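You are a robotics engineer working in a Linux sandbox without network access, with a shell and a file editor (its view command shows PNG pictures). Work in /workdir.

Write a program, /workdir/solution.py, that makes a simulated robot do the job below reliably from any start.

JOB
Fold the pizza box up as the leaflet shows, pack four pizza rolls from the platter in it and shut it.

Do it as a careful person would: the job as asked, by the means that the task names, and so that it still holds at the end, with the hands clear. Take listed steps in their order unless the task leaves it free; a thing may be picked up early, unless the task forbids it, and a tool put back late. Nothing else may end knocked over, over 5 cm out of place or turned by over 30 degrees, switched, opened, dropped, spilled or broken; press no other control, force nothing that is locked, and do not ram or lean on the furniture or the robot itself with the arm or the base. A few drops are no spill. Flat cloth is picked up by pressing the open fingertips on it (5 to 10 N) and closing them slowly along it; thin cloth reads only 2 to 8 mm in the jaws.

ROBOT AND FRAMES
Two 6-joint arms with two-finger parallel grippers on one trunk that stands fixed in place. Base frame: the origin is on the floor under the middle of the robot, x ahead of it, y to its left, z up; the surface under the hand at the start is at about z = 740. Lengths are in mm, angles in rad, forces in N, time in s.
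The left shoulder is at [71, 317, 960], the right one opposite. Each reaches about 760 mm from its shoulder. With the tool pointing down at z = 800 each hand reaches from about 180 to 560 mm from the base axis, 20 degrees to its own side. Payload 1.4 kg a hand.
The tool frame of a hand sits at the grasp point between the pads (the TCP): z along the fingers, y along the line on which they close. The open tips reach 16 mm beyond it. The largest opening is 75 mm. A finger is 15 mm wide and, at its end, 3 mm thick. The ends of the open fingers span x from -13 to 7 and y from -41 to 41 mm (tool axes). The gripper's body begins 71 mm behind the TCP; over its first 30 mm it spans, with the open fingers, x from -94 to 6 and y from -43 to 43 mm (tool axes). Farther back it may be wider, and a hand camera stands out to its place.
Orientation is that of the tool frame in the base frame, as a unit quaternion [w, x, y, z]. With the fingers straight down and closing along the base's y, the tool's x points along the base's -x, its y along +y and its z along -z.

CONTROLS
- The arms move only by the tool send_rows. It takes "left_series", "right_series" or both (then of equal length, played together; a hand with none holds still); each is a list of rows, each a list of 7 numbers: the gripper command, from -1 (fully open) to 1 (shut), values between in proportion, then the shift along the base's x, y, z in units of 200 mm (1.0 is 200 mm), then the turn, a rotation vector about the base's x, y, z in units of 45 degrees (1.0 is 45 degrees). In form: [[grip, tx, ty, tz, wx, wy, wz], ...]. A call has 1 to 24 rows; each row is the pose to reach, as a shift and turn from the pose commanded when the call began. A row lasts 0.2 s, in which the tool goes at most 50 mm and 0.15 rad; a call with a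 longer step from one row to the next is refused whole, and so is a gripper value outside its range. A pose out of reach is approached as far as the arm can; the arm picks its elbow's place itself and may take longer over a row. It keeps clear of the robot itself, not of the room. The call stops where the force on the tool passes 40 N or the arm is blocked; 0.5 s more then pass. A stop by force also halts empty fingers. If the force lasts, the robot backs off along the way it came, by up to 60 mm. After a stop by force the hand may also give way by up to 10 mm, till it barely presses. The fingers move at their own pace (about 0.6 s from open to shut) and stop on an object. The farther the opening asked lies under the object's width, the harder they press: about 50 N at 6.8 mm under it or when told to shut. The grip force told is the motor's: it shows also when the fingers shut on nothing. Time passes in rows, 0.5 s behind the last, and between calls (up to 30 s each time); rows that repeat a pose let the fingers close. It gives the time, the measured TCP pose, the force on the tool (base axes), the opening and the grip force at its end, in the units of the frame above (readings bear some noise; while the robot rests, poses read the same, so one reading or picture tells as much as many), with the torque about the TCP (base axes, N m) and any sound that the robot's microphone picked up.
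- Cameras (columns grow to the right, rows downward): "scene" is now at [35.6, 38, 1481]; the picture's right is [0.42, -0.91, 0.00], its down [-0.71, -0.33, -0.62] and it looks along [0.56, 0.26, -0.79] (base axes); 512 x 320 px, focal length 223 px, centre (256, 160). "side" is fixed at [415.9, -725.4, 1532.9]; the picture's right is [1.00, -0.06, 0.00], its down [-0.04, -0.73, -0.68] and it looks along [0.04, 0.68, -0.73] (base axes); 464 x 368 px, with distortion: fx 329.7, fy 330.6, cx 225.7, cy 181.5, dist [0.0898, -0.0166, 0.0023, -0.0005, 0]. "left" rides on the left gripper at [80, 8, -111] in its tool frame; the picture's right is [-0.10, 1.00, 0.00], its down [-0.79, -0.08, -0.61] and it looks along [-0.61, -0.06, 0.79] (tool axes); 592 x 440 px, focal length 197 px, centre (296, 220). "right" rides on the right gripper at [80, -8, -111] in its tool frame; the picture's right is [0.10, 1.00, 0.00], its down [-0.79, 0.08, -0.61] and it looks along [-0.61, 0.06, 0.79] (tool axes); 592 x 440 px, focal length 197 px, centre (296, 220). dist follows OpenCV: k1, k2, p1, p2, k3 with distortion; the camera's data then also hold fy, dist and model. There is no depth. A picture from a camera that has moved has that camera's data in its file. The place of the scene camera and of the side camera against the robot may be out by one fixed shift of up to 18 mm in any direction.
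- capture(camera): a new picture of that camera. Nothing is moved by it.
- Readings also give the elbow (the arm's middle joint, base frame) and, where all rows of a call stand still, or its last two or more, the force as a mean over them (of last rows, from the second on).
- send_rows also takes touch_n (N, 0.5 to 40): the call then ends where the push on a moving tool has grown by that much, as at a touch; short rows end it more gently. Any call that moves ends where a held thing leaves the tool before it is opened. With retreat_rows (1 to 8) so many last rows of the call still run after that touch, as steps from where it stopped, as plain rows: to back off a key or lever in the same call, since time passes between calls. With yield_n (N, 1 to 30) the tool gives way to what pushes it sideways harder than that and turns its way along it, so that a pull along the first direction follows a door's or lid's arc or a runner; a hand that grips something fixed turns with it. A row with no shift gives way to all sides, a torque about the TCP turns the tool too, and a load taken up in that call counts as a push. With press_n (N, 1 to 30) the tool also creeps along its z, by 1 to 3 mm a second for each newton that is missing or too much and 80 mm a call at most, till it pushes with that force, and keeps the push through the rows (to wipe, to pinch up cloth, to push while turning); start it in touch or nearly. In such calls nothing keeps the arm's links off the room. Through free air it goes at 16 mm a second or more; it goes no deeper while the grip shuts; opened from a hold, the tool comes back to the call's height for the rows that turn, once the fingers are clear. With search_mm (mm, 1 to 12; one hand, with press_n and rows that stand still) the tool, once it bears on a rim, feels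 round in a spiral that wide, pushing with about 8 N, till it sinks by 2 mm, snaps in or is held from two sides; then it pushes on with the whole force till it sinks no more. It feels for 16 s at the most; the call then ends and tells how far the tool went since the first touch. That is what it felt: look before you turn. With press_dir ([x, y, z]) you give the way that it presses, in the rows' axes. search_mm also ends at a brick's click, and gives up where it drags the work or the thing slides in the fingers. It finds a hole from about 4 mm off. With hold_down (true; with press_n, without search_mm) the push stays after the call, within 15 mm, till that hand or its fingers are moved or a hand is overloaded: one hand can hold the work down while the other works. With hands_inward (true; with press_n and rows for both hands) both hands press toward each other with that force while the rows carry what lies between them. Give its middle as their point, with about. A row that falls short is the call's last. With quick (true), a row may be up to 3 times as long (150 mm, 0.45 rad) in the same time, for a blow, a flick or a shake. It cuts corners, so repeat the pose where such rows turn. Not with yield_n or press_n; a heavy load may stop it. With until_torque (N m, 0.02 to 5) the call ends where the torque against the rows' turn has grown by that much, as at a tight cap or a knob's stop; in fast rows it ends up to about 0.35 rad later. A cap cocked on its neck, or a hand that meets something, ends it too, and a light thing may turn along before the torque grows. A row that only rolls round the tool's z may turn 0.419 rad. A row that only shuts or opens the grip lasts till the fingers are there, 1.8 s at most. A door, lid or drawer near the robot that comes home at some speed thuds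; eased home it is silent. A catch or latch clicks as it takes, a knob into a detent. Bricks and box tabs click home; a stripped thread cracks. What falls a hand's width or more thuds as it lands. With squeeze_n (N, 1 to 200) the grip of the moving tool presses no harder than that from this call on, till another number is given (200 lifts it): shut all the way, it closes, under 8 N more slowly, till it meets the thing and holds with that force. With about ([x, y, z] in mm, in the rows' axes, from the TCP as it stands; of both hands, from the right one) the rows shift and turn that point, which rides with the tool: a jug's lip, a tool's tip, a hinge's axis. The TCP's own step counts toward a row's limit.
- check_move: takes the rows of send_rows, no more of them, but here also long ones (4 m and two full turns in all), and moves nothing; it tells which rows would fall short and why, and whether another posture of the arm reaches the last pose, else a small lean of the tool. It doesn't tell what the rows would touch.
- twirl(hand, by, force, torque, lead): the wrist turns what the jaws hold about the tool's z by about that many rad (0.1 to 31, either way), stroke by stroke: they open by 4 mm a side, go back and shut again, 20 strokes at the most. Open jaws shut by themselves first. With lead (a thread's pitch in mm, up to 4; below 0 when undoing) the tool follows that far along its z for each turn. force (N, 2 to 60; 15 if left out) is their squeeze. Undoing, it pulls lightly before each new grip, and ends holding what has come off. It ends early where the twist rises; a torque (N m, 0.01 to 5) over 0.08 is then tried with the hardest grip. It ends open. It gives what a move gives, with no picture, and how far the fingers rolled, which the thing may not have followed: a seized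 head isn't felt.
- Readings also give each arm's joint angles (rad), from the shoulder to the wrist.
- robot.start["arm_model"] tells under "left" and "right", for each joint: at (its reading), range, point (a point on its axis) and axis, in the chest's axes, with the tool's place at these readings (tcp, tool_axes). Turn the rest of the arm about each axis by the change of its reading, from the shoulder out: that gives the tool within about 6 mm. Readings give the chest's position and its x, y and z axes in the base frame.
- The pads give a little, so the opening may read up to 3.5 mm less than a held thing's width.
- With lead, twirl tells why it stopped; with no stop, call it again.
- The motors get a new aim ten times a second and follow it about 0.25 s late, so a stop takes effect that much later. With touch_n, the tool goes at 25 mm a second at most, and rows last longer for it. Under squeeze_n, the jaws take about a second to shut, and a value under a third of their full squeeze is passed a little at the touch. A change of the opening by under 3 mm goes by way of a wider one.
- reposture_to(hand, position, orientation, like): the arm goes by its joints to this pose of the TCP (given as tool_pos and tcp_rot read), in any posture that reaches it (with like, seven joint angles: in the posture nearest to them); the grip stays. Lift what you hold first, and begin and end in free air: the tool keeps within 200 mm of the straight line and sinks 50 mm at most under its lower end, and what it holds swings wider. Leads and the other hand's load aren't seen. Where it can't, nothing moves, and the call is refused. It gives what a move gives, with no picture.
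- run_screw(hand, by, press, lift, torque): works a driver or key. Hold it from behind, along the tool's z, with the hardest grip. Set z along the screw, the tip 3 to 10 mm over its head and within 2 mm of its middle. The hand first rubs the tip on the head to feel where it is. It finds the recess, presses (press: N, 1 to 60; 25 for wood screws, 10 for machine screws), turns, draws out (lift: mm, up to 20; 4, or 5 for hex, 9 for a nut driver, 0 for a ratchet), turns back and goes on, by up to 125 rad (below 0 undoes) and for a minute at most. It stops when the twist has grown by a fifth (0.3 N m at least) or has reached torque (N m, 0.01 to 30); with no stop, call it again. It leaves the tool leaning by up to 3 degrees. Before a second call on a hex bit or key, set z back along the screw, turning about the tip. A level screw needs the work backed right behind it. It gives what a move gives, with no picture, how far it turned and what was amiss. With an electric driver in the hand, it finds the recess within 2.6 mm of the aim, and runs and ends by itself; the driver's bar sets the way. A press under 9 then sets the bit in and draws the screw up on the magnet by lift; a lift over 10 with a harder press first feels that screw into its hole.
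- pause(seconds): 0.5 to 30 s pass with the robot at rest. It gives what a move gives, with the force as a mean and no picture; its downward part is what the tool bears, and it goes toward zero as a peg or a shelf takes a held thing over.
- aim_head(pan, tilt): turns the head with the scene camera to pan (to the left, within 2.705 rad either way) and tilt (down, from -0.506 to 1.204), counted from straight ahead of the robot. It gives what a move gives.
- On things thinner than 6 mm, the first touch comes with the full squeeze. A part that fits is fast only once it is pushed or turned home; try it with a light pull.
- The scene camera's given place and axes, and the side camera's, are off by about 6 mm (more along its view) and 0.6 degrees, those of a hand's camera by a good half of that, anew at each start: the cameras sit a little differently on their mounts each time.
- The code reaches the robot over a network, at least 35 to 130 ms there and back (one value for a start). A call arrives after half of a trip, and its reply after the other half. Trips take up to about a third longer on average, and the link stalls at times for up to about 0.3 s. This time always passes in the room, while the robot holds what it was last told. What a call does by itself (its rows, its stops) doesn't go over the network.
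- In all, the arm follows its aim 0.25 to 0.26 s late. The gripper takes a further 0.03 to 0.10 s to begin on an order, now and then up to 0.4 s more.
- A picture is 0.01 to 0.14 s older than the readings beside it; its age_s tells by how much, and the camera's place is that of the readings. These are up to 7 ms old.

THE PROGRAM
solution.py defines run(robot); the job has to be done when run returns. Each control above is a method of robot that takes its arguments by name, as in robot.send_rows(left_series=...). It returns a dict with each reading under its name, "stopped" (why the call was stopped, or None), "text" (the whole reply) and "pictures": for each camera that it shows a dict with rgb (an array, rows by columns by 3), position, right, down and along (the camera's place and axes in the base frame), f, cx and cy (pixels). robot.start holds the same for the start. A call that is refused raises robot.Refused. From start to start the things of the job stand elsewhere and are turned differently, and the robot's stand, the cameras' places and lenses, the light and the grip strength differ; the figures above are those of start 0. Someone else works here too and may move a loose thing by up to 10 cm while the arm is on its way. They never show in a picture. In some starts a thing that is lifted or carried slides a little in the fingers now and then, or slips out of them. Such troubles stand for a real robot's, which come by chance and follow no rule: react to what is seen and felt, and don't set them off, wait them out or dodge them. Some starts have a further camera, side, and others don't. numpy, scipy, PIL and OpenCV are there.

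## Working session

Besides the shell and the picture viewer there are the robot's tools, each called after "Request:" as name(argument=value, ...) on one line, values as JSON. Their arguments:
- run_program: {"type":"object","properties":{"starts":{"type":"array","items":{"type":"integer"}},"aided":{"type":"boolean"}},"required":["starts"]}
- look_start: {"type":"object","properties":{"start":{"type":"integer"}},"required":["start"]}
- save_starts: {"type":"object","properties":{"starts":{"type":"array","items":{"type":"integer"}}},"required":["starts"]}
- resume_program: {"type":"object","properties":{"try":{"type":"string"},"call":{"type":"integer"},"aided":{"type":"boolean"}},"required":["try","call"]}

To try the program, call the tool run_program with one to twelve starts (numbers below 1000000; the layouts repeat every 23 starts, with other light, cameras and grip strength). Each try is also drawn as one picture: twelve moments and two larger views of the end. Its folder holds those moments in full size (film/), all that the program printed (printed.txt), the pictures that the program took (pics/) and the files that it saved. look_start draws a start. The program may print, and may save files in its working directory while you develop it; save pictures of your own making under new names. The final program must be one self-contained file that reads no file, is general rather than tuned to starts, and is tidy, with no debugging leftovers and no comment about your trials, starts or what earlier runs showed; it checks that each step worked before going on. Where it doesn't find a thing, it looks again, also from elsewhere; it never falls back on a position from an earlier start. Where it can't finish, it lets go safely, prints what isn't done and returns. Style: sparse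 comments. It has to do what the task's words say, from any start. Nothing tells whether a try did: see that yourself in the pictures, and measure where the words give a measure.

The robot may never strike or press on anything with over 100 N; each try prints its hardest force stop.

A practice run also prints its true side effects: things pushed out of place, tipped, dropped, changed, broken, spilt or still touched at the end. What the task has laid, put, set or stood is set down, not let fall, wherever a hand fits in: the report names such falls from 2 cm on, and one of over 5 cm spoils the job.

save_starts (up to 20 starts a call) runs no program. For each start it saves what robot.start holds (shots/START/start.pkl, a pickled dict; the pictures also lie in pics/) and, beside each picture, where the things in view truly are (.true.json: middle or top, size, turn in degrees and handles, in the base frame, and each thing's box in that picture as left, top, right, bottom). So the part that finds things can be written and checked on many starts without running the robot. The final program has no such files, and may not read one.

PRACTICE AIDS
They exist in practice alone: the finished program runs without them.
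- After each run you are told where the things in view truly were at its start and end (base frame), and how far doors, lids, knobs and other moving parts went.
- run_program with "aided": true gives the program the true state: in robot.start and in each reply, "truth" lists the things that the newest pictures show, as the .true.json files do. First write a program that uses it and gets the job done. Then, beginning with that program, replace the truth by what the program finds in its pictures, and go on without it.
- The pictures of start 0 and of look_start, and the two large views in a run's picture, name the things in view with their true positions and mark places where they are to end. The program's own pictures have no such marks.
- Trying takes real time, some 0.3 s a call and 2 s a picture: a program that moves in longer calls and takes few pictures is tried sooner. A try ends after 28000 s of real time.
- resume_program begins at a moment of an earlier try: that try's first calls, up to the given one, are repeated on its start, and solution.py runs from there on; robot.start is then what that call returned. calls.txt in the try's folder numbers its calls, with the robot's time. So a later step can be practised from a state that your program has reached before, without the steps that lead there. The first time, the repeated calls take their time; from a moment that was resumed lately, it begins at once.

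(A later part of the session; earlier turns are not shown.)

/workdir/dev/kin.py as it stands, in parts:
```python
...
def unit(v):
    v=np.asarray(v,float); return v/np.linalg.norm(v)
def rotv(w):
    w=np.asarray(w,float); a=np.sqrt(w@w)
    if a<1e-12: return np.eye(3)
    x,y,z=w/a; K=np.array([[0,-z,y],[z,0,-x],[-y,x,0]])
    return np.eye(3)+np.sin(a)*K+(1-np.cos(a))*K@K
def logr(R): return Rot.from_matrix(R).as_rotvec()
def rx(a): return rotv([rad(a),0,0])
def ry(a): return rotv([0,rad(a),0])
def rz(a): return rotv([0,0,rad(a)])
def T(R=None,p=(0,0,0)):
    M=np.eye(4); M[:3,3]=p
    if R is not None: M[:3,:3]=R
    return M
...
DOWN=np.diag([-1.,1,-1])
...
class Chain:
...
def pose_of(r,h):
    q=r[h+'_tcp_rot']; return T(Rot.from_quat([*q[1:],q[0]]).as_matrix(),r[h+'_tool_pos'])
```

```bash
cd /workdir; cat > tmp/k.py <<'E'
import pickle,numpy as np
for s in range(23):
  d=pickle.load(open(f'/workdir/shots/{s}/start.pkl','rb')); P=d['pictures']
  print(s,[(c,p['rgb'].shape[:2],p['f'],p['cx'],p['cy'],'dist' in p) for c,p in P.items() if c!='left'],P['scene']['position'],P['side']['position'])
E
python3 tmp/k.py; python3 -m pip list 2>/dev/null; python3 -c "import cv2,scipy,numpy;print(cv2.__version__,scipy.__version__,numpy.__version__)"; python3 -c "import matplotlib"; which gcc
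```

```text
0 [('scene', (320, 512), 222.9, 256.0, 160.0, False), ('right', (440, 592), 197.3, 296.0, 220.0, False), ('side', (368, 464), 329.7, 225.7, 181.5, True)] [  35.6   38.  1481. ] [ 415.9 -725.4 1532.9]
1 [('scene', (320, 512), 228.4, 256.0, 160.0, False), ('right', (440, 592), 197.3, 296.0, 220.0, False), ('side', (368, 464), 362.7, 225.7, 181.5, True)] [  27.1   24.7 1467.6] [ 231.5 -815.1 1317.9]
2 [('scene', (320, 512), 196.9, 256.0, 160.0, False), ('right', (440, 592), 197.3, 296.0, 220.0, False), ('side', (368, 464), 414.8, 225.7, 181.5, True)] [  35.8   -9.3 1472.4] [  40.9 -687.5 1504.9]
3 [('scene', (320, 512), 213.0, 256.0, 160.0, False), ('right', (440, 592), 197.3, 296.0, 220.0, False), ('side', (368, 464), 312.9, 225.7, 181.5, True)] [  25.7  -20.1 1465.2] [  23.5 -530.6 1718.8]
4 [('scene', (320, 512), 240.5, 256.0, 160.0, False), ('right', (440, 592), 197.3, 296.0, 220.0, False), ('side', (368, 464), 365.3, 225.7, 181.5, True)] [  31.7  -10.7 1468.8] [ 151.7  512.1 1667.2]
5 [('scene', (320, 512), 199.1, 256.0, 160.0, False), ('right', (440, 592), 197.3, 296.0, 220.0, False), ('side', (368, 464), 341.8, 225.7, 181.5, True)] [  32.   -11.1 1469. ] [ 120.5 -817.9 1403.7]
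6 [('scene', (320, 512), 238.8, 256.0, 160.0, False), ('right', (440, 592), 197.3, 296.0, 220.0, False), ('side', (368, 464), 374.8, 225.7, 181.5, True)] [  35.4    8.4 1471.9] [ 223.4 -556.  1601.2]
7 [('scene', (320, 512), 191.0, 256.0, 160.0, False), ('right', (440, 592), 197.3, 296.0, 220.0, False), ('side', (368, 464), 369.9, 225.7, 181.5, True)] [3.5100e+01 1.3000e+00 1.4713e+03] [ 188.7 -717.7 1434.1]
8 [('scene', (320, 512), 249.3, 256.0, 160.0, False), ('right', (440, 592), 197.3, 296.0, 220.0, False), ('side', (368, 464), 340.9, 225.7, 181.5, True)] [  26.6  -16.6 1465.3] [ 761.  -962.6 1381.3]
9 [('scene', (320, 512), 210.9, 256.0, 160.0, False), ('right', (440, 592), 197.3, 296.0, 220.0, False), ('side', (368, 464), 499.4, 225.7, 181.5, True)] [  33.9   -3.1 1470.2] [ 902.5  597.7 1617.6]
10 [('scene', (320, 512), 242.2, 256.0, 160.0, False), ('right', (440, 592), 197.3, 296.0, 220.0, False), ('side', (368, 464), 322.9, 225.7, 181.5, True)] [  46.9  -16.5 1486.4] [  47.6  426.1 1673.2]
11 [('scene', (320, 512), 202.8, 256.0, 160.0, False), ('right', (440, 592), 197.3, 296.0, 220.0, False), ('side', (368, 464), 345.3, 225.7, 181.5, True)] [  46.   -14.1 1484.8] [-291.3 -604.9 1410.7]
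12 [('scene', (320, 512), 259.2, 256.0, 160.0, False), ('right', (440, 592), 197.3, 296.0, 220.0, False), ('side', (368, 464), 405.7, 225.7, 181.5, True)] [  29.1    2.3 1465.9] [ 579.1  449.6 1578.1]
13 [('scene', (320, 512), 208.9, 256.0, 160.0, False), ('right', (440, 592), 197.3, 296.0, 220.0, False), ('side', (368, 464), 343.2, 225.7, 181.5, True)] [  37.1   -6.  1473.4] [ 256.2 -936.3 1381.3]
14 [('scene', (320, 512), 255.0, 256.0, 160.0, False), ('right', (440, 592), 197.3, 296.0, 220.0, False), ('side', (368, 464), 325.8, 225.7, 181.5, True)] [  30.7   23.1 1470.3] [ 311.5 -704.4 1459.2]
15 [('scene', (320, 512), 229.8, 256.0, 160.0, False), ('right', (440, 592), 197.3, 296.0, 220.0, False), ('side', (368, 464), 311.2, 225.7, 181.5, True)] [  18.4   -4.3 1457.9] [ 764.8 -685.6 1614.3]
16 [('scene', (320, 512), 254.5, 256.0, 160.0, False), ('right', (440, 592), 197.3, 296.0, 220.0, False), ('side', (368, 464), 367.9, 225.7, 181.5, True)] [  31.9   -9.7 1468.8] [ 747.7  333.5 1614.8]
17 [('scene', (320, 512), 199.3, 256.0, 160.0, False), ('right', (440, 592), 197.3, 296.0, 220.0, False), ('side', (368, 464), 344.2, 225.7, 181.5, True)] [  44.7  -28.7 1487.6] [ 226.  -818.4 1439.9]
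18 [('scene', (320, 512), 226.1, 256.0, 160.0, False), ('right', (440, 592), 197.3, 296.0, 220.0, False), ('side', (368, 464), 347.7, 225.7, 181.5, True)] [  34.   -13.9 1471.4] [ 336.6 -757.5 1510.2]
19 [('scene', (320, 512), 192.0, 256.0, 160.0, False), ('right', (440, 592), 197.3, 296.0, 220.0, False), ('side', (368, 464), 376.1, 225.7, 181.5, True)] [  29.5  -16.5 1467.7] [ 422.8 -923.2 1421.2]
20 [('scene', (320, 512), 229.9, 256.0, 160.0, False), ('right', (440, 592), 197.3, 296.0, 220.0, False), ('side', (368, 464), 468.3, 225.7, 181.5, True)] [  22.8  -19.5 1463. ] [ 225.8  527.3 1700. ]
21 [('scene', (320, 512), 200.4, 256.0, 160.0, False), ('right', (440, 592), 197.3, 296.0, 220.0, False), ('side', (368, 464), 314.2, 225.7, 181.5, True)] [  35.3   -3.4 1471.6] [ 730.6 -638.6 1771.1]
22 [('scene', (320, 512), 203.9, 256.0, 160.0, False), ('right', (440, 592), 197.3, 296.0, 220.0, False), ('side', (368, 464), 392.7, 225.7, 181.5, True)] [  32.    23.1 1471.6] [ 865.1 -310.9 1632.2]
4.12.0 1.16.1 2.3.5Traceback (most recent call last):
  File "<string>", line 1, in <module>
    import matplotlib
ModuleNotFoundError: No module named 'matplotlib'
which: no gcc in (/usr/local/sbin:/usr/local/bin:/usr/sbin:/usr/bin:/sbin:/bin)
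```

```bash
cd /workdir; cat >> dev/kin.py <<'E'

SIGN={'left':-1,'right':1}
LIM=np.array([[-2.583,3.019],[-1.535,2.059],[.035,3.054],[-1.535,1.535],[.035,3.106],[-2.059,2.059]])
L1,L2,A2=264.,np.hypot(245,60),np.arctan2(60,245)
def ik(h,M):
    """joints and the least margin to a limit (rad); margin<0 where out of reach"""
    s=SIGN[h]; R=M[:3,:3]
    W=M[:3,3]+R@[-44,0,-166.3]-[60,-300*s,960]
    psi=np.arctan2(W[1],W[0])
    B=rotv([0,0,-psi])@R@DOWN
    al=np.arcsin(np.clip(-B[1,2],-1,1)); ph=np.arctan2(B[0,2],B[2,2]); be=np.arctan2(B[1,0],B[1,1])
    r=np.hypot(W[0],W[1])-20+74*np.sin(ph); z=W[2]+74*np.cos(ph)
    D=np.hypot(r,z); c=(D*D-L1*L1-L2*L2)/(2*L1*L2)
    e=np.arccos(np.clip(c,-1,1))
    q2=np.arctan2(r,z)-np.arctan2(L2*np.sin(e),L1+L2*np.cos(e))
    q3=e+A2
    q=np.array([s*psi,q2,q3,ph-q2-q3+np.pi,np.pi/2-s*al,-s*be])
    m=min((q-LIM[:,0]).min(),(LIM[:,1]-q).min(),(L1+L2-8-D)/100)
    return q,m
def fk(h,q,full=False):
    s=SIGN[h]; A=T(rotv([0,0,s*q[0]]),[60,-300*s,960]); F=[A]
    for p,w in(([20,0,0],[0,q[1],0]),([0,0,264],[0,q[2]-np.pi/2,0]),([245,0,60],[0,q[3]-np.pi/2,0]),([0,0,-74],[-s*(q[4]-np.pi/2),0,0]),([0,0,0],[0,0,-s*q[5]])):
        A=A@T(rotv(w),p); F.append(A)
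    A=A@T(DOWN,[-44,0,-166.3])
    return (A,F) if full else A
E
cat > dev/bot.py <<'E'
import pickle, numpy as np, cv2
from kin import *
H=('left','right')
class Log:
    def __init__(s,robot):
        s.r=robot; s.start=robot.start; s.Refused=robot.Refused; s.f=open('log.pkl','wb'); s.n=0
        s.put('start',{},robot.start)
    def put(s,name,kw,r):
        pickle.dump((name,kw,r),s.f); s.f.flush()
    def __getattr__(s,name):
        def f(**kw):
            r=getattr(s.r,name)(**kw); s.put(name,kw,r); s.n+=1; return r
        return f
def load(path):
    L=[]
    with open(path+'/log.pkl','rb') as f:
        while True:
            try: L.append(pickle.load(f))
            except EOFError: return L
def blend(A,B,t):
    return T(rotv(t*logr(B[:3,:3]@A[:3,:3].T))@A[:3,:3],A[:3,3]+t*(B[:3,3]-A[:3,3]))
class Bot:
    def __init__(s,robot):
        s.r=robot; s.last=robot.start
        s.cmd={h:pose_of(s.last,h) for h in H}; s.gap={h:s.last[h+'_finger_gap'] for h in H}
    def read(s,h): return pose_of(s.last,h)
    def rows(s,h,way,step,turn):
        A,g=s.cmd[h],s.gap[h]; out=[]
        for B,gb in way:
            gb=g if gb is None else gb
            n=int(max(np.linalg.norm(B[:3,3]-A[:3,3])/step,np.linalg.norm(logr(B[:3,:3]@A[:3,:3].T))/turn,abs(gb-g)/30))+1
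            out+=[(blend(A,B,k/n),g+(gb-g)*k/n) for k in range(1,n+1)]
            A,g=B,gb
        return out
    def play(s,ways,step=40,turn=.13,**kw):
        R={h:s.rows(h,w,step,turn) for h,w in ways.items()}
        n=max(map(len,R.values()))
        for h in R:
            R[h]+=R[h][-1:]*(n-len(R[h]))
            m=min(ik(h,M)[1] for M,_ in R[h])
            if m<0: print('REACH',h,round(m,3))
        size=-(-n//-(-n//23))
        for i in range(0,n,size):
            a={}
            for h in R:
                A=s.cmd[h]
                a[h+'_series']=[[float(np.clip(1-g/37.5,-1,1)),*map(float,(M[:3,3]-A[:3,3])/200),*map(float,logr(M[:3,:3]@A[:3,:3].T)/(np.pi/4))] for M,g in R[h][i:i+size]]
            r=s.last=s.r.send_rows(**a,**kw)
            for h in R: s.cmd[h],s.gap[h]=R[h][i:i+size][-1]
            extra=[l for l in r['text'].split('\n') if not l.startswith(('t:','left_','right_','chest','head','left joints','right joints','stops so'))]
            if extra: print('   >',r['t'],extra)
            if r['stopped'] or 'out of reach' in r['text']:
                for h in R: s.cmd[h]=s.read(h)
                return False
        return True
    def go(s,h,M,gap=None,**kw): return s.play({h:[(M,gap)]},**kw)
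    def snap(s,c):
        r=s.r.capture(camera=c); s.truth=r.get('truth'); return r['pictures'][c]
E
cat > solution.py <<'E'
import sys; sys.path.insert(0,'/workdir/dev'); sys.dont_write_bytecode=True
from exp import run
E
cat > dev/exp.py <<'E'
from bot import *
import time
def run(robot):
    robot=Log(robot); b=Bot(robot)
    print(robot.start.keys())
    b.go('right',T(DOWN,[350,-350,950]))
    robot.aim_head(pan=0.0,tilt=1.0); b.snap('scene')
    for p,R in [([480,-300,900],np.eye(3)),([480,-200,870],np.eye(3)),([450,-80,850],rz(30)),([470,-20,800],rz(60)@ry(-15)),([450,-100,800],rz(100)),([450,-300,820],rz(60)),([420,-200,800],rz(-50)),([380,-100,790],rz(0)@rx(25)),([550,-100,790],rz(0)@ry(-25)),([550,-300,790],rz(0)@ry(-25)),([400,-330,800],rz(-90)),([400,-330,800],rz(90))]:
        t=time.time(); b.go('right',T(R@DOWN,p)); t1=time.time(); b.snap('right'); print(t1-t,time.time()-t1,b.last['right_tool_pos'],p,'truth' in b.last)
    b.go('right',T(DOWN,[450,-150,850]))
    for g in (75,50,25,0):
        b.go('right',b.cmd['right'],g); b.snap('right'); print(g,b.last['right_finger_gap'])
    b.go('right',T(rz(-20)@DOWN,[350,-450,900]))
    for p,R in [([400,200,900],rz(-30)),([400,50,850],rz(-45)),([400,-50,830],rz(-45)@ry(-20)),([480,-50,800],rz(-45)@ry(-30)),([350,-50,800],rz(-90)),([400,0,800],rz(0)),([420,50,800],rz(-120))]:
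        b.go('left',T(R@DOWN,p)); b.snap('left'); print(b.last['left_tool_pos'],p)
    # look at the other gripper
    b.play({'left':[(T(rz(-90)@ry(-50)@DOWN,[400,0,900]),75)],'right':[(T(rz(0)@DOWN,[400,-170,850]),75)]}); b.snap('left')
    b.go('right',T(rz(90)@DOWN,[400,-130,850])); b.snap('left')
    b.go('right',b.cmd['right'],0); b.snap('left')
E
cat > tmp/k.py <<'E'
import sys; sys.path.insert(0,'/workdir/dev')
from kin import *
import pickle
d=pickle.load(open(f'/workdir/shots/0/start.pkl','rb'))
for h in('left','right'):
    c=Chain(d,h)
    for k in range(3):
        q=np.array([.3,.5,1.5,.8,1.3,.4])+np.random.randn(6)*.3
        print(np.abs(c.fk(q)-fk(h,q)).max(),np.abs(ik(h,fk(h,q))[0]-q).max())
E
python3 tmp/k.py
```

```text
0.20048890590817336 5.551115123125783e-16
0.1934551783643883 7.771561172376096e-16
0.13422905598059742 2.220446049250313e-16
0.029123013745163462 4.440892098500626e-16
0.03217759368055795 6.661338147750939e-16
0.06296235113200055 2.220446049250313e-16
```

Request:
run_program(starts=[0], aided=true)

```text
start 0: the program ran to its end; ended at 70 s after 58 calls; force stops 0; side effects: none; picture: runs/004_start0/film.png
truly, at the start (base frame, mm): pizza box middle [451.0, -81.0, 741.0], turned -172.0 degrees; pizza roll middle [540.0, 298.0, 754.0], turned 57.0 degrees; pizza box inside top [451.0, -82.0, 743.0], turned -172.0 degrees; pizza roll middle [577.0, 384.0, 754.0], turned -143.0 degrees; pizza roll middle [461.0, 332.0, 754.0], turned -23.0 degrees; pizza roll middle [498.0, 418.0, 754.0], turned 137.0 degrees; pizza box right front ear middle [320.0, 26.0, 741.0], turned to -0.0 degrees (shut 90.0, open 0.0); pizza box right side middle [336.0, -96.0, 741.0], turned to 0.0 degrees (shut 90.0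, open 0.0); pizza box front wall middle [435.0, 39.0, 741.0], turned to -0.0 degrees (shut 90.0, open 0.0); pizza box wall top middle [432.0, 66.0, 741.0], turned to -0.0 degrees (shut 90.0, open 0.0); pizza box inner wall middle [428.0, 93.0, 741.0], turned to 0.0 degrees (shut 90.0, open 0.0); pizza box right back ear middle [352.0, -215.0, 741.0], turned to 0.0 degrees (shut 90.0, open 0.0); pizza box back wall middle [467.0, -200.0, 741.0], turned to -0.0 degrees (shut 90.0, open 0.0); pizza box left front ear middle [550.0, 56.0, 741.0], turned to -0.0 degrees (shut 90.0, open 0.0); pizza box left side middle [566.0, -65.0, 741.0], turned to 0.0 degrees (shut 90.0, open 0.0); pizza box right lid wing middle [377.0, -332.0, 741.0], turned to 0.0 degrees (shut 90.0, open 0.0)
truly, at the end (base frame, mm): pizza box middle [451.0, -81.0, 741.0], turned -172.0 degrees; pizza roll middle [540.0, 298.0, 754.0], turned 57.0 degrees; pizza box inside top [451.0, -82.0, 743.0], turned -172.0 degrees; pizza roll middle [577.0, 384.0, 754.0], turned -143.0 degrees; pizza roll middle [461.0, 332.0, 754.0], turned -23.0 degrees; pizza roll middle [498.0, 418.0, 754.0], turned 137.0 degrees; pizza box right side middle [336.0, -96.0, 741.0], turned to 0.0 degrees (shut 90.0, open 0.0); pizza box right back ear middle [352.0, -215.0, 741.0], turned to 0.0 degrees (shut 90.0, open 0.0); pizza box back wall middle [467.0, -200.0, 741.0], turned to -0.0 degrees (shut 90.0, open 0.0); pizza box front wall middle [435.0, 39.0, 741.0], turned to -0.0 degrees (shut 90.0, open 0.0); pizza box wall top middle [432.0, 66.0, 741.0], turned to -0.0 degrees (shut 90.0, open 0.0); pizza box right front ear middle [320.0, 26.0, 741.0], turned to -0.0 degrees (shut 90.0, open 0.0); pizza box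 inner wall middle [428.0, 93.0, 741.0], turned to 0.0 degrees (shut 90.0, open 0.0); pizza box left side middle [566.0, -65.0, 741.0], turned to 0.0 degrees (shut 90.0, open 0.0); pizza box left back ear middle [581.0, -185.0, 741.0], turned to 0.0 degrees (shut 90.0, open 0.0); pizza box lid middle [482.0, -315.0, 741.0], turned to 0.0 degrees (shut 90.0, open 0.0)
truly, parts that move: pizza box right front ear turns from 90 (shut) to 0 (open) degrees: -0 at the start, -0 to -0 on the way, -0 at the end; pizza box right side turns from 90 (shut) to 0 (open) degrees: 0 at the start, 0 to 0 on the way, 0 at the end; pizza box front wall turns from 90 (shut) to 0 (open) degrees: -0 at the start, -0 to -0 on the way, -0 at the end; pizza box wall top turns from 90 (shut) to 0 (open) degrees: -0 at the start, -0 to -0 on the way, -0 at the end; pizza box inner wall turns from 90 (shut) to 0 (open) degrees: 0 at the start, 0 to 0 on the way, 0 at the end; pizza box right back ear turns from 90 (shut) to 0 (open) degrees: 0 at the start, 0 to 0 on the way, 0 at the end; pizza box back wall turns from 90 (shut) to 0 (open) degrees: -0 at the start, -0 to -0 on the way, -0 at the end; pizza box left front ear turns from 90 (shut) to 0 (open) degrees: -0 at the start, -0 to -0 on the way, -0 at the end
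dict_keys(['stopped', 'text', 't', 'left_tool_pos', 'left_tcp_rot', 'left_force', 'left_wrist_torque', 'left_finger_gap', 'left_finger_force', 'left_joint angles', 'left_elbow', 'right_tool_pos', 'right_tcp_rot', 'right_force', 'right_wrist_torque', 'right_finger_gap', 'right_finger_force', 'right_joint angles', 'right_elbow', 'chest position', 'chest axes', 'head pan, tilt', 'truth', 'pictures', 'arm_model'])
1.1836302280426025 0.9151434898376465 [478.0, -301.3, 899.9] [480, -300, 900] True
0.8310773372650146 0.7675273418426514 [478.6, -201.1, 872.6] [480, -200, 870] True
1.6898396015167236 0.9182758331298828 [449.7, -78.5, 851.0] [450, -80, 850] True
1.2954437732696533 1.5485875606536865 [471.0, -20.5, 796.4] [470, -20, 800] True
1.2063782215118408 0.9851291179656982 [448.1, -98.8, 797.2] [450, -100, 800] True
1.2977170944213867 1.0569190979003906 [448.2, -299.8, 819.4] [450, -300, 820] True
2.046135902404785 1.1076796054840088 [419.8, -200.3, 798.7] [420, -200, 800] True
1.8562936782836914 0.8545982837677002 [380.9, -100.5, 789.8] [380, -100, 790] True
1.0649614334106445 0.7552714347839355 [549.4, -98.8, 792.7] [550, -100, 790] True
1.1877295970916748 1.0065367221832275 [547.7, -301.0, 787.1] [550, -300, 790] True
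1.8945343494415283 0.8876564502716064 [399.8, -330.2, 798.3] [400, -330, 800] True
4.389124870300293 0.9536223411560059 [399.1, -329.6, 798.7] [400, -330, 800] True
75 75.0
50 49.9
25 25.0
0 0.0
[400.4, 199.7, 902.2] [400, 200, 900]
[399.4, 49.5, 852.2] [400, 50, 850]
[400.2, -50.2, 830.4] [400, -50, 830]
[479.4, -50.4, 802.3] [480, -50, 800]
[350.7, -50.2, 800.6] [350, -50, 800]
[398.7, -0.3, 796.7] [400, 0, 800]
[419.6, 50.1, 797.7] [420, 50, 800]
   > 67.4 ['right hand out of reach, approached as far as the arm can: row 13 (row 13: the arm would meet the other arm; short by 2.0 mm and 0.087 rad)']
```

```bash
cd /workdir; cat > dev/mont.py <<'E'
import sys,glob,cv2,numpy as np
def mont(L,cols,out='/workdir/tmp/m.png',scale=1):
    h=max(i.shape[0] for i in L); w=max(i.shape[1] for i in L)
    L=[cv2.copyMakeBorder(i,0,h-i.shape[0],0,w-i.shape[1],0) for i in L]
    L+=[L[0]*0]*(-len(L)%cols)
    M=np.vstack([np.hstack(L[i:i+cols]) for i in range(0,len(L),cols)])
    if scale!=1: M=cv2.resize(M,None,fx=scale,fy=scale,interpolation=cv2.INTER_AREA if scale<1 else cv2.INTER_CUBIC)
    cv2.imwrite(out,M)
if __name__=='__main__':
    d=sorted(glob.glob('/workdir/runs/*'))[-1] if sys.argv[1]=='-' else glob.glob('/workdir/runs/'+sys.argv[1]+'*')[0]
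    F=[f for f in sorted(glob.glob(d+'/pics/*.png')) if not f.split('/')[-1].startswith('000')]
    F=eval('F['+sys.argv[2]+']') if ',' not in sys.argv[2] else [F[int(i)] for i in sys.argv[2].split(',') if i]
    L=[]
    for f in F:
        i=cv2.imread(f)
        if 'left' in f or 'right' in f: i=i[::-1,::-1].copy()
        cv2.putText(i,f.split('/')[-1][:-4],(3,14),0,.5,(0,255,255),1); L.append(i)
    mont(L,int(sys.argv[3]),scale=float(sys.argv[4]) if len(sys.argv)>4 else 1)
E
python3 dev/mont.py - 1: 5 0.6
```

```text
(no output)
```

View /workdir/tmp/m.png

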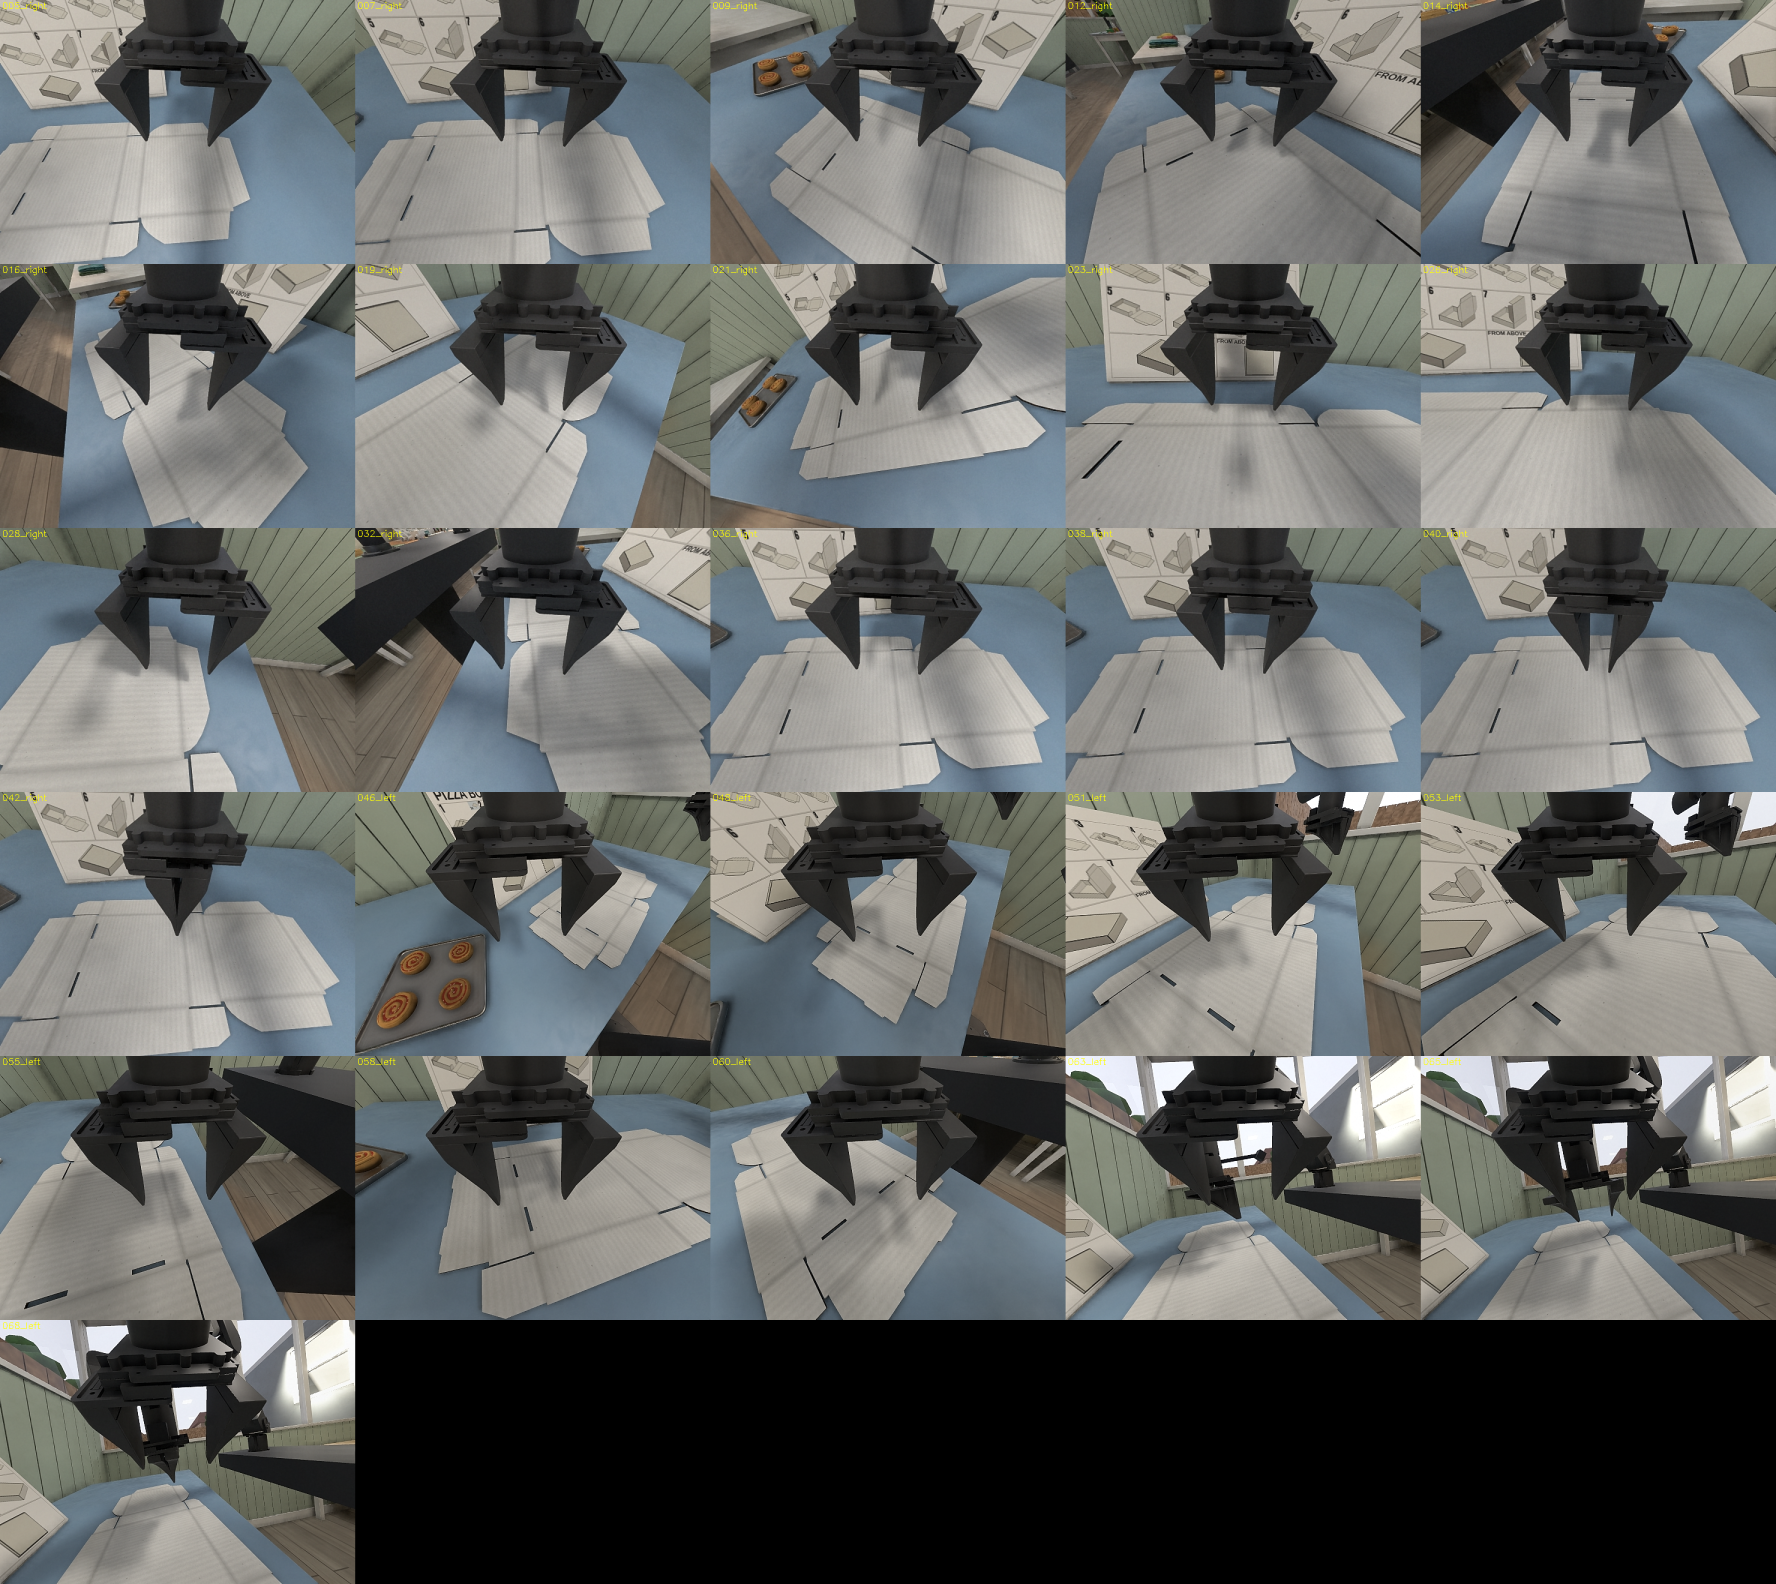

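```bash
cd /workdir; cat > tmp/g.py <<'E'
import sys; sys.path.insert(0,'/workdir/dev')
from bot import *
import json,glob,collections
np.set_printoptions(precision=1,suppress=True)
acc=collections.defaultdict(list)
def do(th):
    b=np.array(th['pizza box']['centre']); 
    d=np.array(th['pizza box inner wall']['pivot'])-np.array(th['pizza box back wall']['pivot']); u=unit(d); v=np.array([u[1],-u[0],0])
    for n,t in th.items():
        for k in('centre','pivot','top'):
            if k in t and 'roll' not in n: p=np.array(t[k])-b; acc[n,k].append([p@u,p@v,p[2]])
for s in range(23):
    th={t['name']:t for f in glob.glob(f'shots/{s}/pics/*.true.json') for t in json.load(open(f))['things']}
    do(th)
L=load('runs/004_start0'); th={}
for n,k,r in L:
    for t in r.get('truth',[]): th[t['name']]=t
do(th)
for k,v in sorted(acc.items()): print(k,len(v),np.mean(v,0),np.std(v,0))
print([th[n] for n in th if 'lid' in n or 'leaf' in n or 'box' not in n])
print([(n,len(r.get('truth',[]))) for n,k,r in L])
# rectify
def camT(p): return T(np.c_[p['right'],p['down'],p['along']],p['position'])
B=T(rz(97.7),[451,-81.3,742.8])
out=[]
for n,k,r in L:
    if n=='capture' and k['camera']!='scene':
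        p=r['pictures'][k['camera']]; C=inv(camT(p))@B
        K=np.array([[p['f'],0,p['cx']],[0,p['f'],p['cy']],[0,0,1]])
        Hm=K@C[:3][:,[0,1,3]]@np.array([[-.5,0,220],[0,.5,-160],[0,0,1]])
        out.append(cv2.warpPerspective(p['rgb'][...,::-1],Hm,(1220,640),flags=cv2.INTER_CUBIC|cv2.WARP_INVERSE_MAP))
from mont import mont
mont([out[i] for i in(0,12,22,23)],1,scale=.75)
E
python3 tmp/g.py
```

```text
Traceback (most recent call last):
  File "/workdir/tmp/g.py", line 14, in <module>
    do(th)
    ~~^^^^
  File "/workdir/tmp/g.py", line 8, in do
    d=np.array(th['pizza box inner wall']['pivot'])-np.array(th['pizza box back wall']['pivot']); u=unit(d); v=np.array([u[1],-u[0],0])
                                                             ~~^^^^^^^^^^^^^^^^^^^^^^^
KeyError: 'pizza box back wall'
```

View /workdir/tmp/m.png

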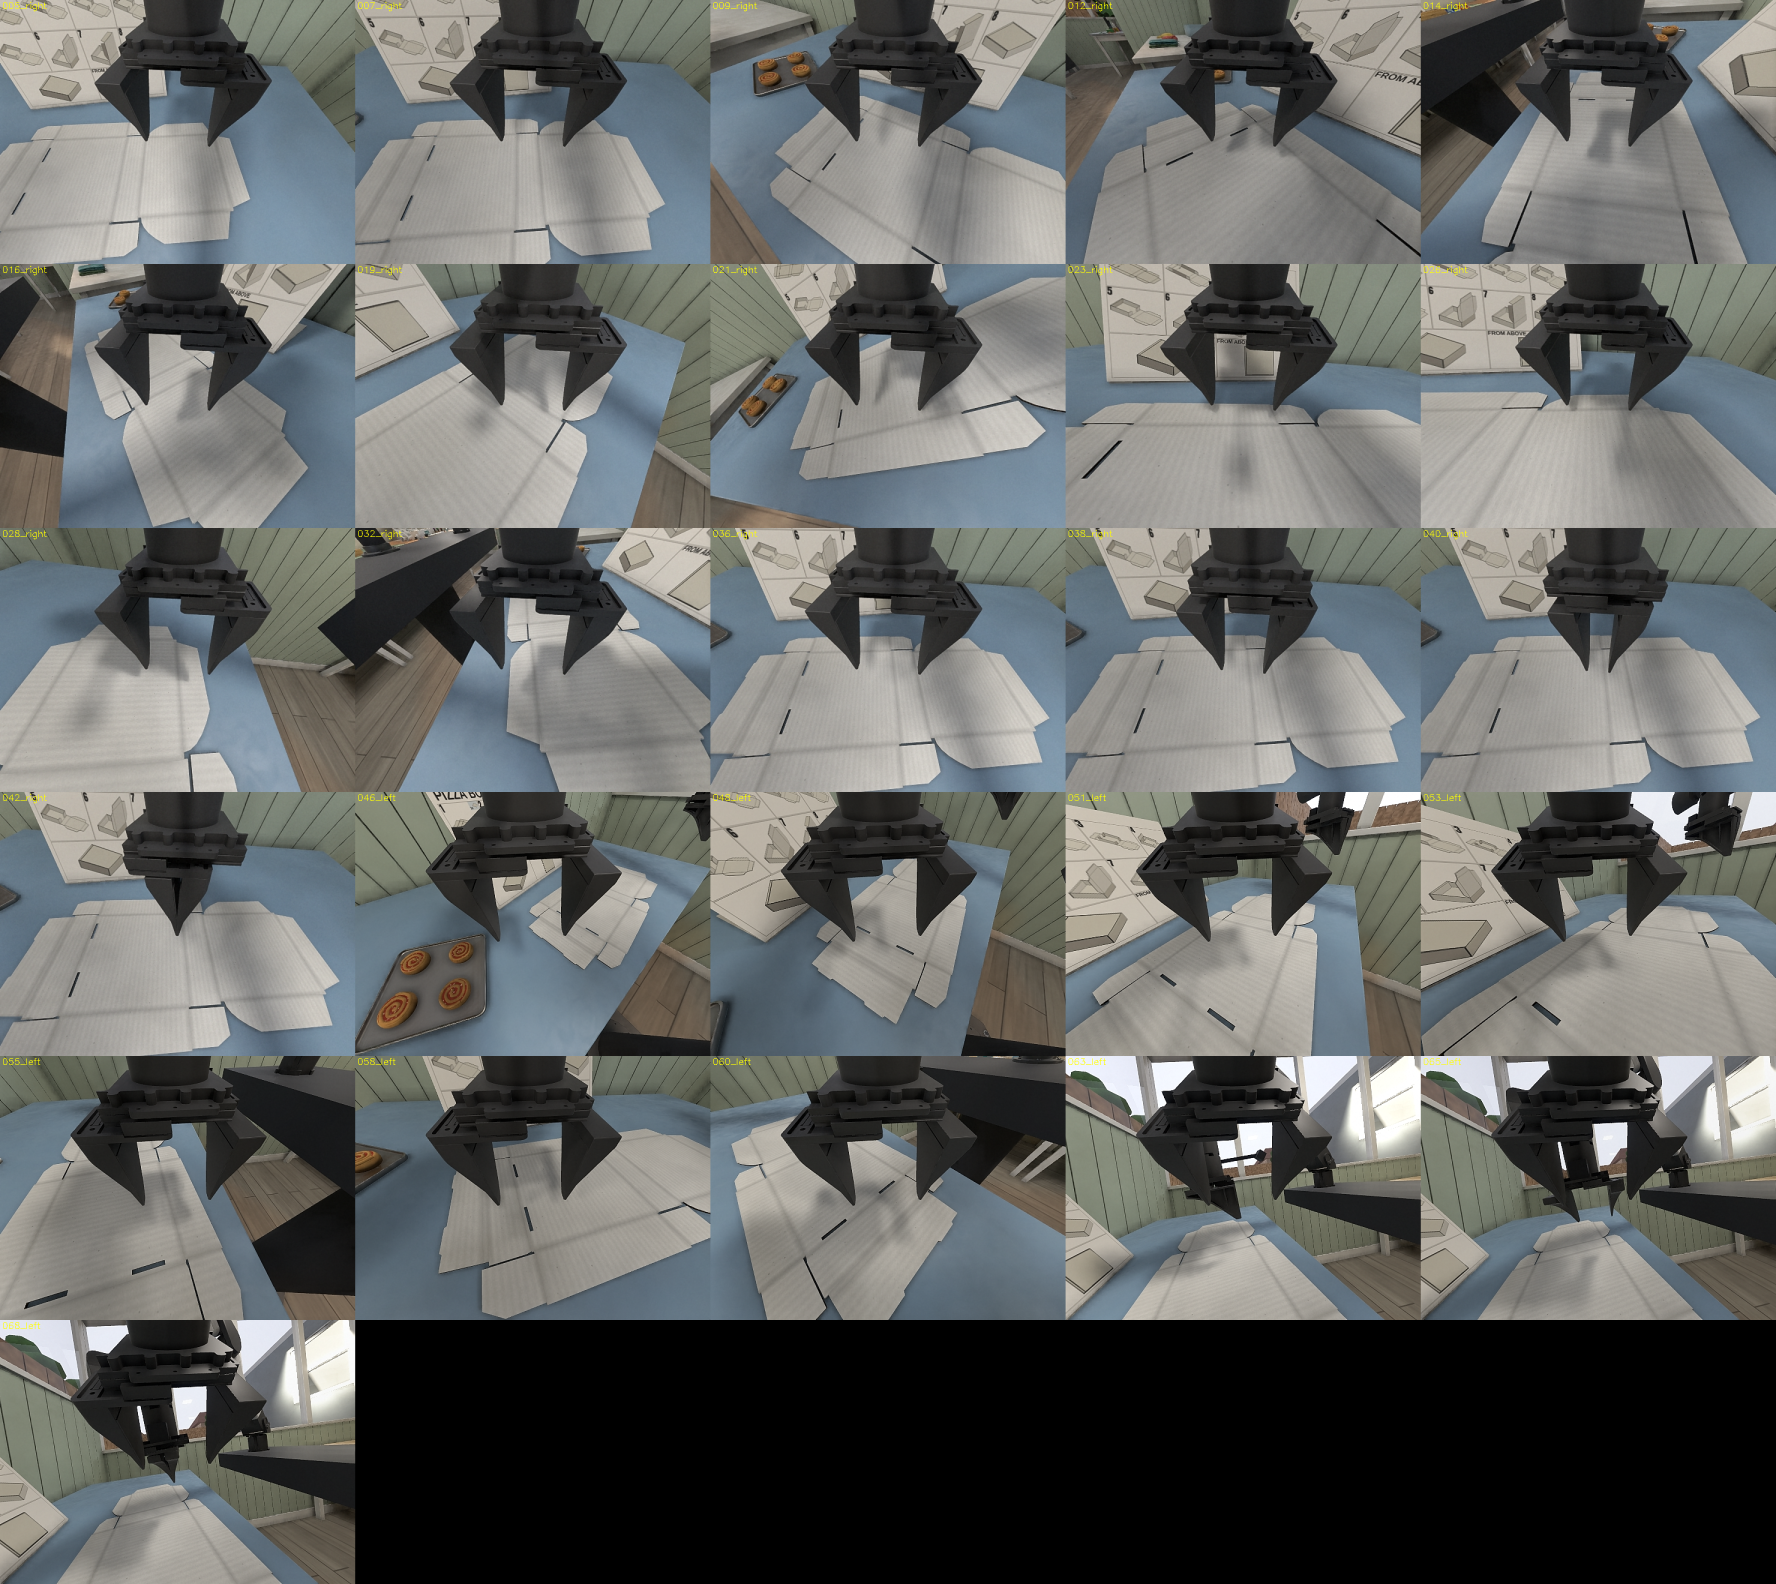

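```bash
cd /workdir; sed -i "s/d=np.array(th\['pizza box inner wall'\]\['pivot'\])-np.array(th\['pizza box back wall'\]\['pivot'\])/d=np.array(th['pizza box inner wall']['pivot'])-np.array(th.get('pizza box back wall',{'pivot':b})['pivot'])/" tmp/g.py; rm tmp/m.png; python3 tmp/g.py
```

```text
('pizza box', 'centre') 24 [0. 0. 0.] [0. 0. 0.]
('pizza box back wall', 'centre') 23 [-120.7   -0.     0. ] [0.5 0.3 0. ]
('pizza box back wall', 'pivot') 23 [-96.6  -0.    0. ] [0.4 0.3 0. ]
('pizza box front wall', 'centre') 24 [120.7   0.    0. ] [0.4 0.4 0. ]
('pizza box front wall', 'pivot') 24 [96.5 -0.   0. ] [0.5 0.4 0. ]
('pizza box inner wall', 'centre') 24 [175.1   0.    0. ] [0.4 0.4 0. ]
('pizza box inner wall', 'pivot') 24 [151.3  -0.    0. ] [0.4 0.3 0. ]
('pizza box inside', 'top') 24 [-1.7 -0.1  2. ] [0.5 0.3 0. ]
('pizza box leaflet', 'centre') 1 [ 15.2 321.9 132. ] [0. 0. 0.]
('pizza box left back ear', 'centre') 4 [-120.2  115.2    0. ] [0.5 0.4 0. ]
('pizza box left back ear', 'pivot') 4 [-93.4 116.1   0. ] [0.3 0.4 0. ]
('pizza box left front ear', 'centre') 16 [122.5 115.5   0. ] [0.4 0.4 0. ]
('pizza box left front ear', 'pivot') 16 [ 93.1 116.2   0. ] [0.4 0.3 0. ]
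('pizza box left lid wing', 'centre') 1 [-239.2  105.     0. ] [0. 0. 0.]
('pizza box left lid wing', 'pivot') 1 [-236.6   86.2    0. ] [0. 0. 0.]
('pizza box left side', 'centre') 21 [ -0.1 115.6   0. ] [0.4 0.4 0. ]
('pizza box left side', 'pivot') 21 [-0.  91.4  0. ] [0.3 0.3 0. ]
('pizza box lid', 'centre') 7 [-236.4   -0.2    0. ] [0.3 0.3 0. ]
('pizza box lid', 'pivot') 7 [-144.7    0.     0. ] [0.3 0.3 0. ]
('pizza box lid flap', 'centre') 1 [-346.9   -1.3    0. ] [0. 0. 0.]
('pizza box lid flap', 'pivot') 1 [-326.8   -0.6    0. ] [0. 0. 0.]
('pizza box right back ear', 'centre') 23 [-120.3 -115.6    0. ] [0.5 0.3 0. ]
('pizza box right back ear', 'pivot') 23 [ -93.4 -116.2    0. ] [0.5 0.4 0. ]
('pizza box right front ear', 'centre') 24 [ 122.4 -115.6    0. ] [0.6 0.4 0. ]
('pizza box right front ear', 'pivot') 24 [  93.1 -116.2    0. ] [0.5 0.4 0. ]
('pizza box right lid wing', 'centre') 12 [-239.5 -106.1    0. ] [0.6 0.5 0. ]
('pizza box right lid wing', 'pivot') 12 [-236.3  -87.1    0. ] [0.4 0.4 0. ]
('pizza box right side', 'centre') 24 [  -0.1 -115.9    0. ] [0.5 0.3 0. ]
('pizza box right side', 'pivot') 24 [ -0.1 -91.6   0. ] [0.4 0.3 0. ]
('pizza box wall top', 'centre') 24 [148.1   0.1   0. ] [0.5 0.5 0. ]
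('pizza box wall top', 'pivot') 24 [144.6   0.1   0. ] [0.4 0.4 0. ]
('platter', 'centre') 16 [354.4  63.4   4. ] [ 56.5 141.7   0. ]
[{'name': 'pizza roll', 'centre': [498.0, 418.0, 754.0], 'size': [52.0, 51.0, 20.0], 'yaw': 137.0, 'tilt': 0, 'foot_top_z': [744.0, 763.0]}, {'name': 'pizza box right lid wing', 'centre': [377.0, -332.0, 741.0], 'handles': [[366.0, -344.0, 741.0]], 'moves': 'turns', 'axis': [-0.13, 0.99, 0.0], 'pivot': [396.0, -326.0, 741.0], 'now': 0.0, 'shut_open': [90.0, 0.0]}, {'name': 'pizza box lid', 'centre': [482.0, -315.0, 741.0], 'moves': 'turns', 'axis': [-0.99, -0.13, 0.0], 'pivot': [470.0, -224.0, 741.0], 'now': 0.0, 'shut_open': [90.0, 0.0]}, {'name': 'pizza box lid flap', 'centre': [496.0, -425.0, 741.0], 'handles': [[498.0, -437.0, 741.0]], 'moves': 'turns', 'axis': [-0.99, -0.13, 0.0], 'pivot': [494.0, -405.0, 741.0], 'now': 0.0, 'shut_open': [90.0, 0.0]}, {'name': 'pizza box left lid wing', 'centre': [587.0, -304.0, 741.0], 'handles': [[602.0, -313.0, 741.0]], 'moves': 'turns', 'axis': [0.13, -0.99, 0.0], 'pivot': [568.0, -304.0, 741.0], 'now': 0.0, 'shut_open': [90.0, 0.0]}, {'name': 'pizza box leaflet', 'centre': [768.0, -23.0, 873.0], 'size': [420.0, 193.0, 265.0], 'yaw': -77.0, 'tilt': 0, 'foot_top_z': [740.0, 1005.0]}, {'name': 'platter', 'centre': [519.0, 358.0, 745.0], 'size': [180.0, 200.0, 10.0], 'yaw': -23.0, 'tilt': 0, 'foot_top_z': [740.0, 750.0]}]
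[('start', 16), ('send_rows', 16), ('aim_head', 16), ('capture', 16), ('send_rows', 16), ('capture', 16), ('send_rows', 16), ('capture', 16), ('send_rows', 16), ('capture', 16), ('send_rows', 16), ('capture', 16), ('send_rows', 16), ('capture', 16), ('send_rows', 16), ('capture', 16), ('send_rows', 16), ('capture', 16), ('send_rows', 16), ('capture', 16), ('send_rows', 16), ('capture', 16), ('send_rows', 16), ('capture', 16), ('send_rows', 16), ('capture', 16), ('send_rows', 16), ('send_rows', 16), ('capture', 16), ('send_rows', 16), ('send_rows', 16), ('capture', 16), ('send_rows', 16), ('capture', 16), ('send_rows', 16), ('capture', 16), ('send_rows', 16), ('capture', 16), ('send_rows', 14), ('send_rows', 16), ('capture', 16), ('send_rows', 16), ('capture', 16), ('send_rows', 16), ('capture', 16), ('send_rows', 16), ('capture', 16), ('send_rows', 16), ('capture', 16), ('send_rows', 16), ('capture', 16), ('send_rows', 16), ('capture', 16), ('send_rows', 16), ('capture', 16), ('send_rows', 16), ('capture', 16), ('send_rows', 16), ('capture', 16)]
```

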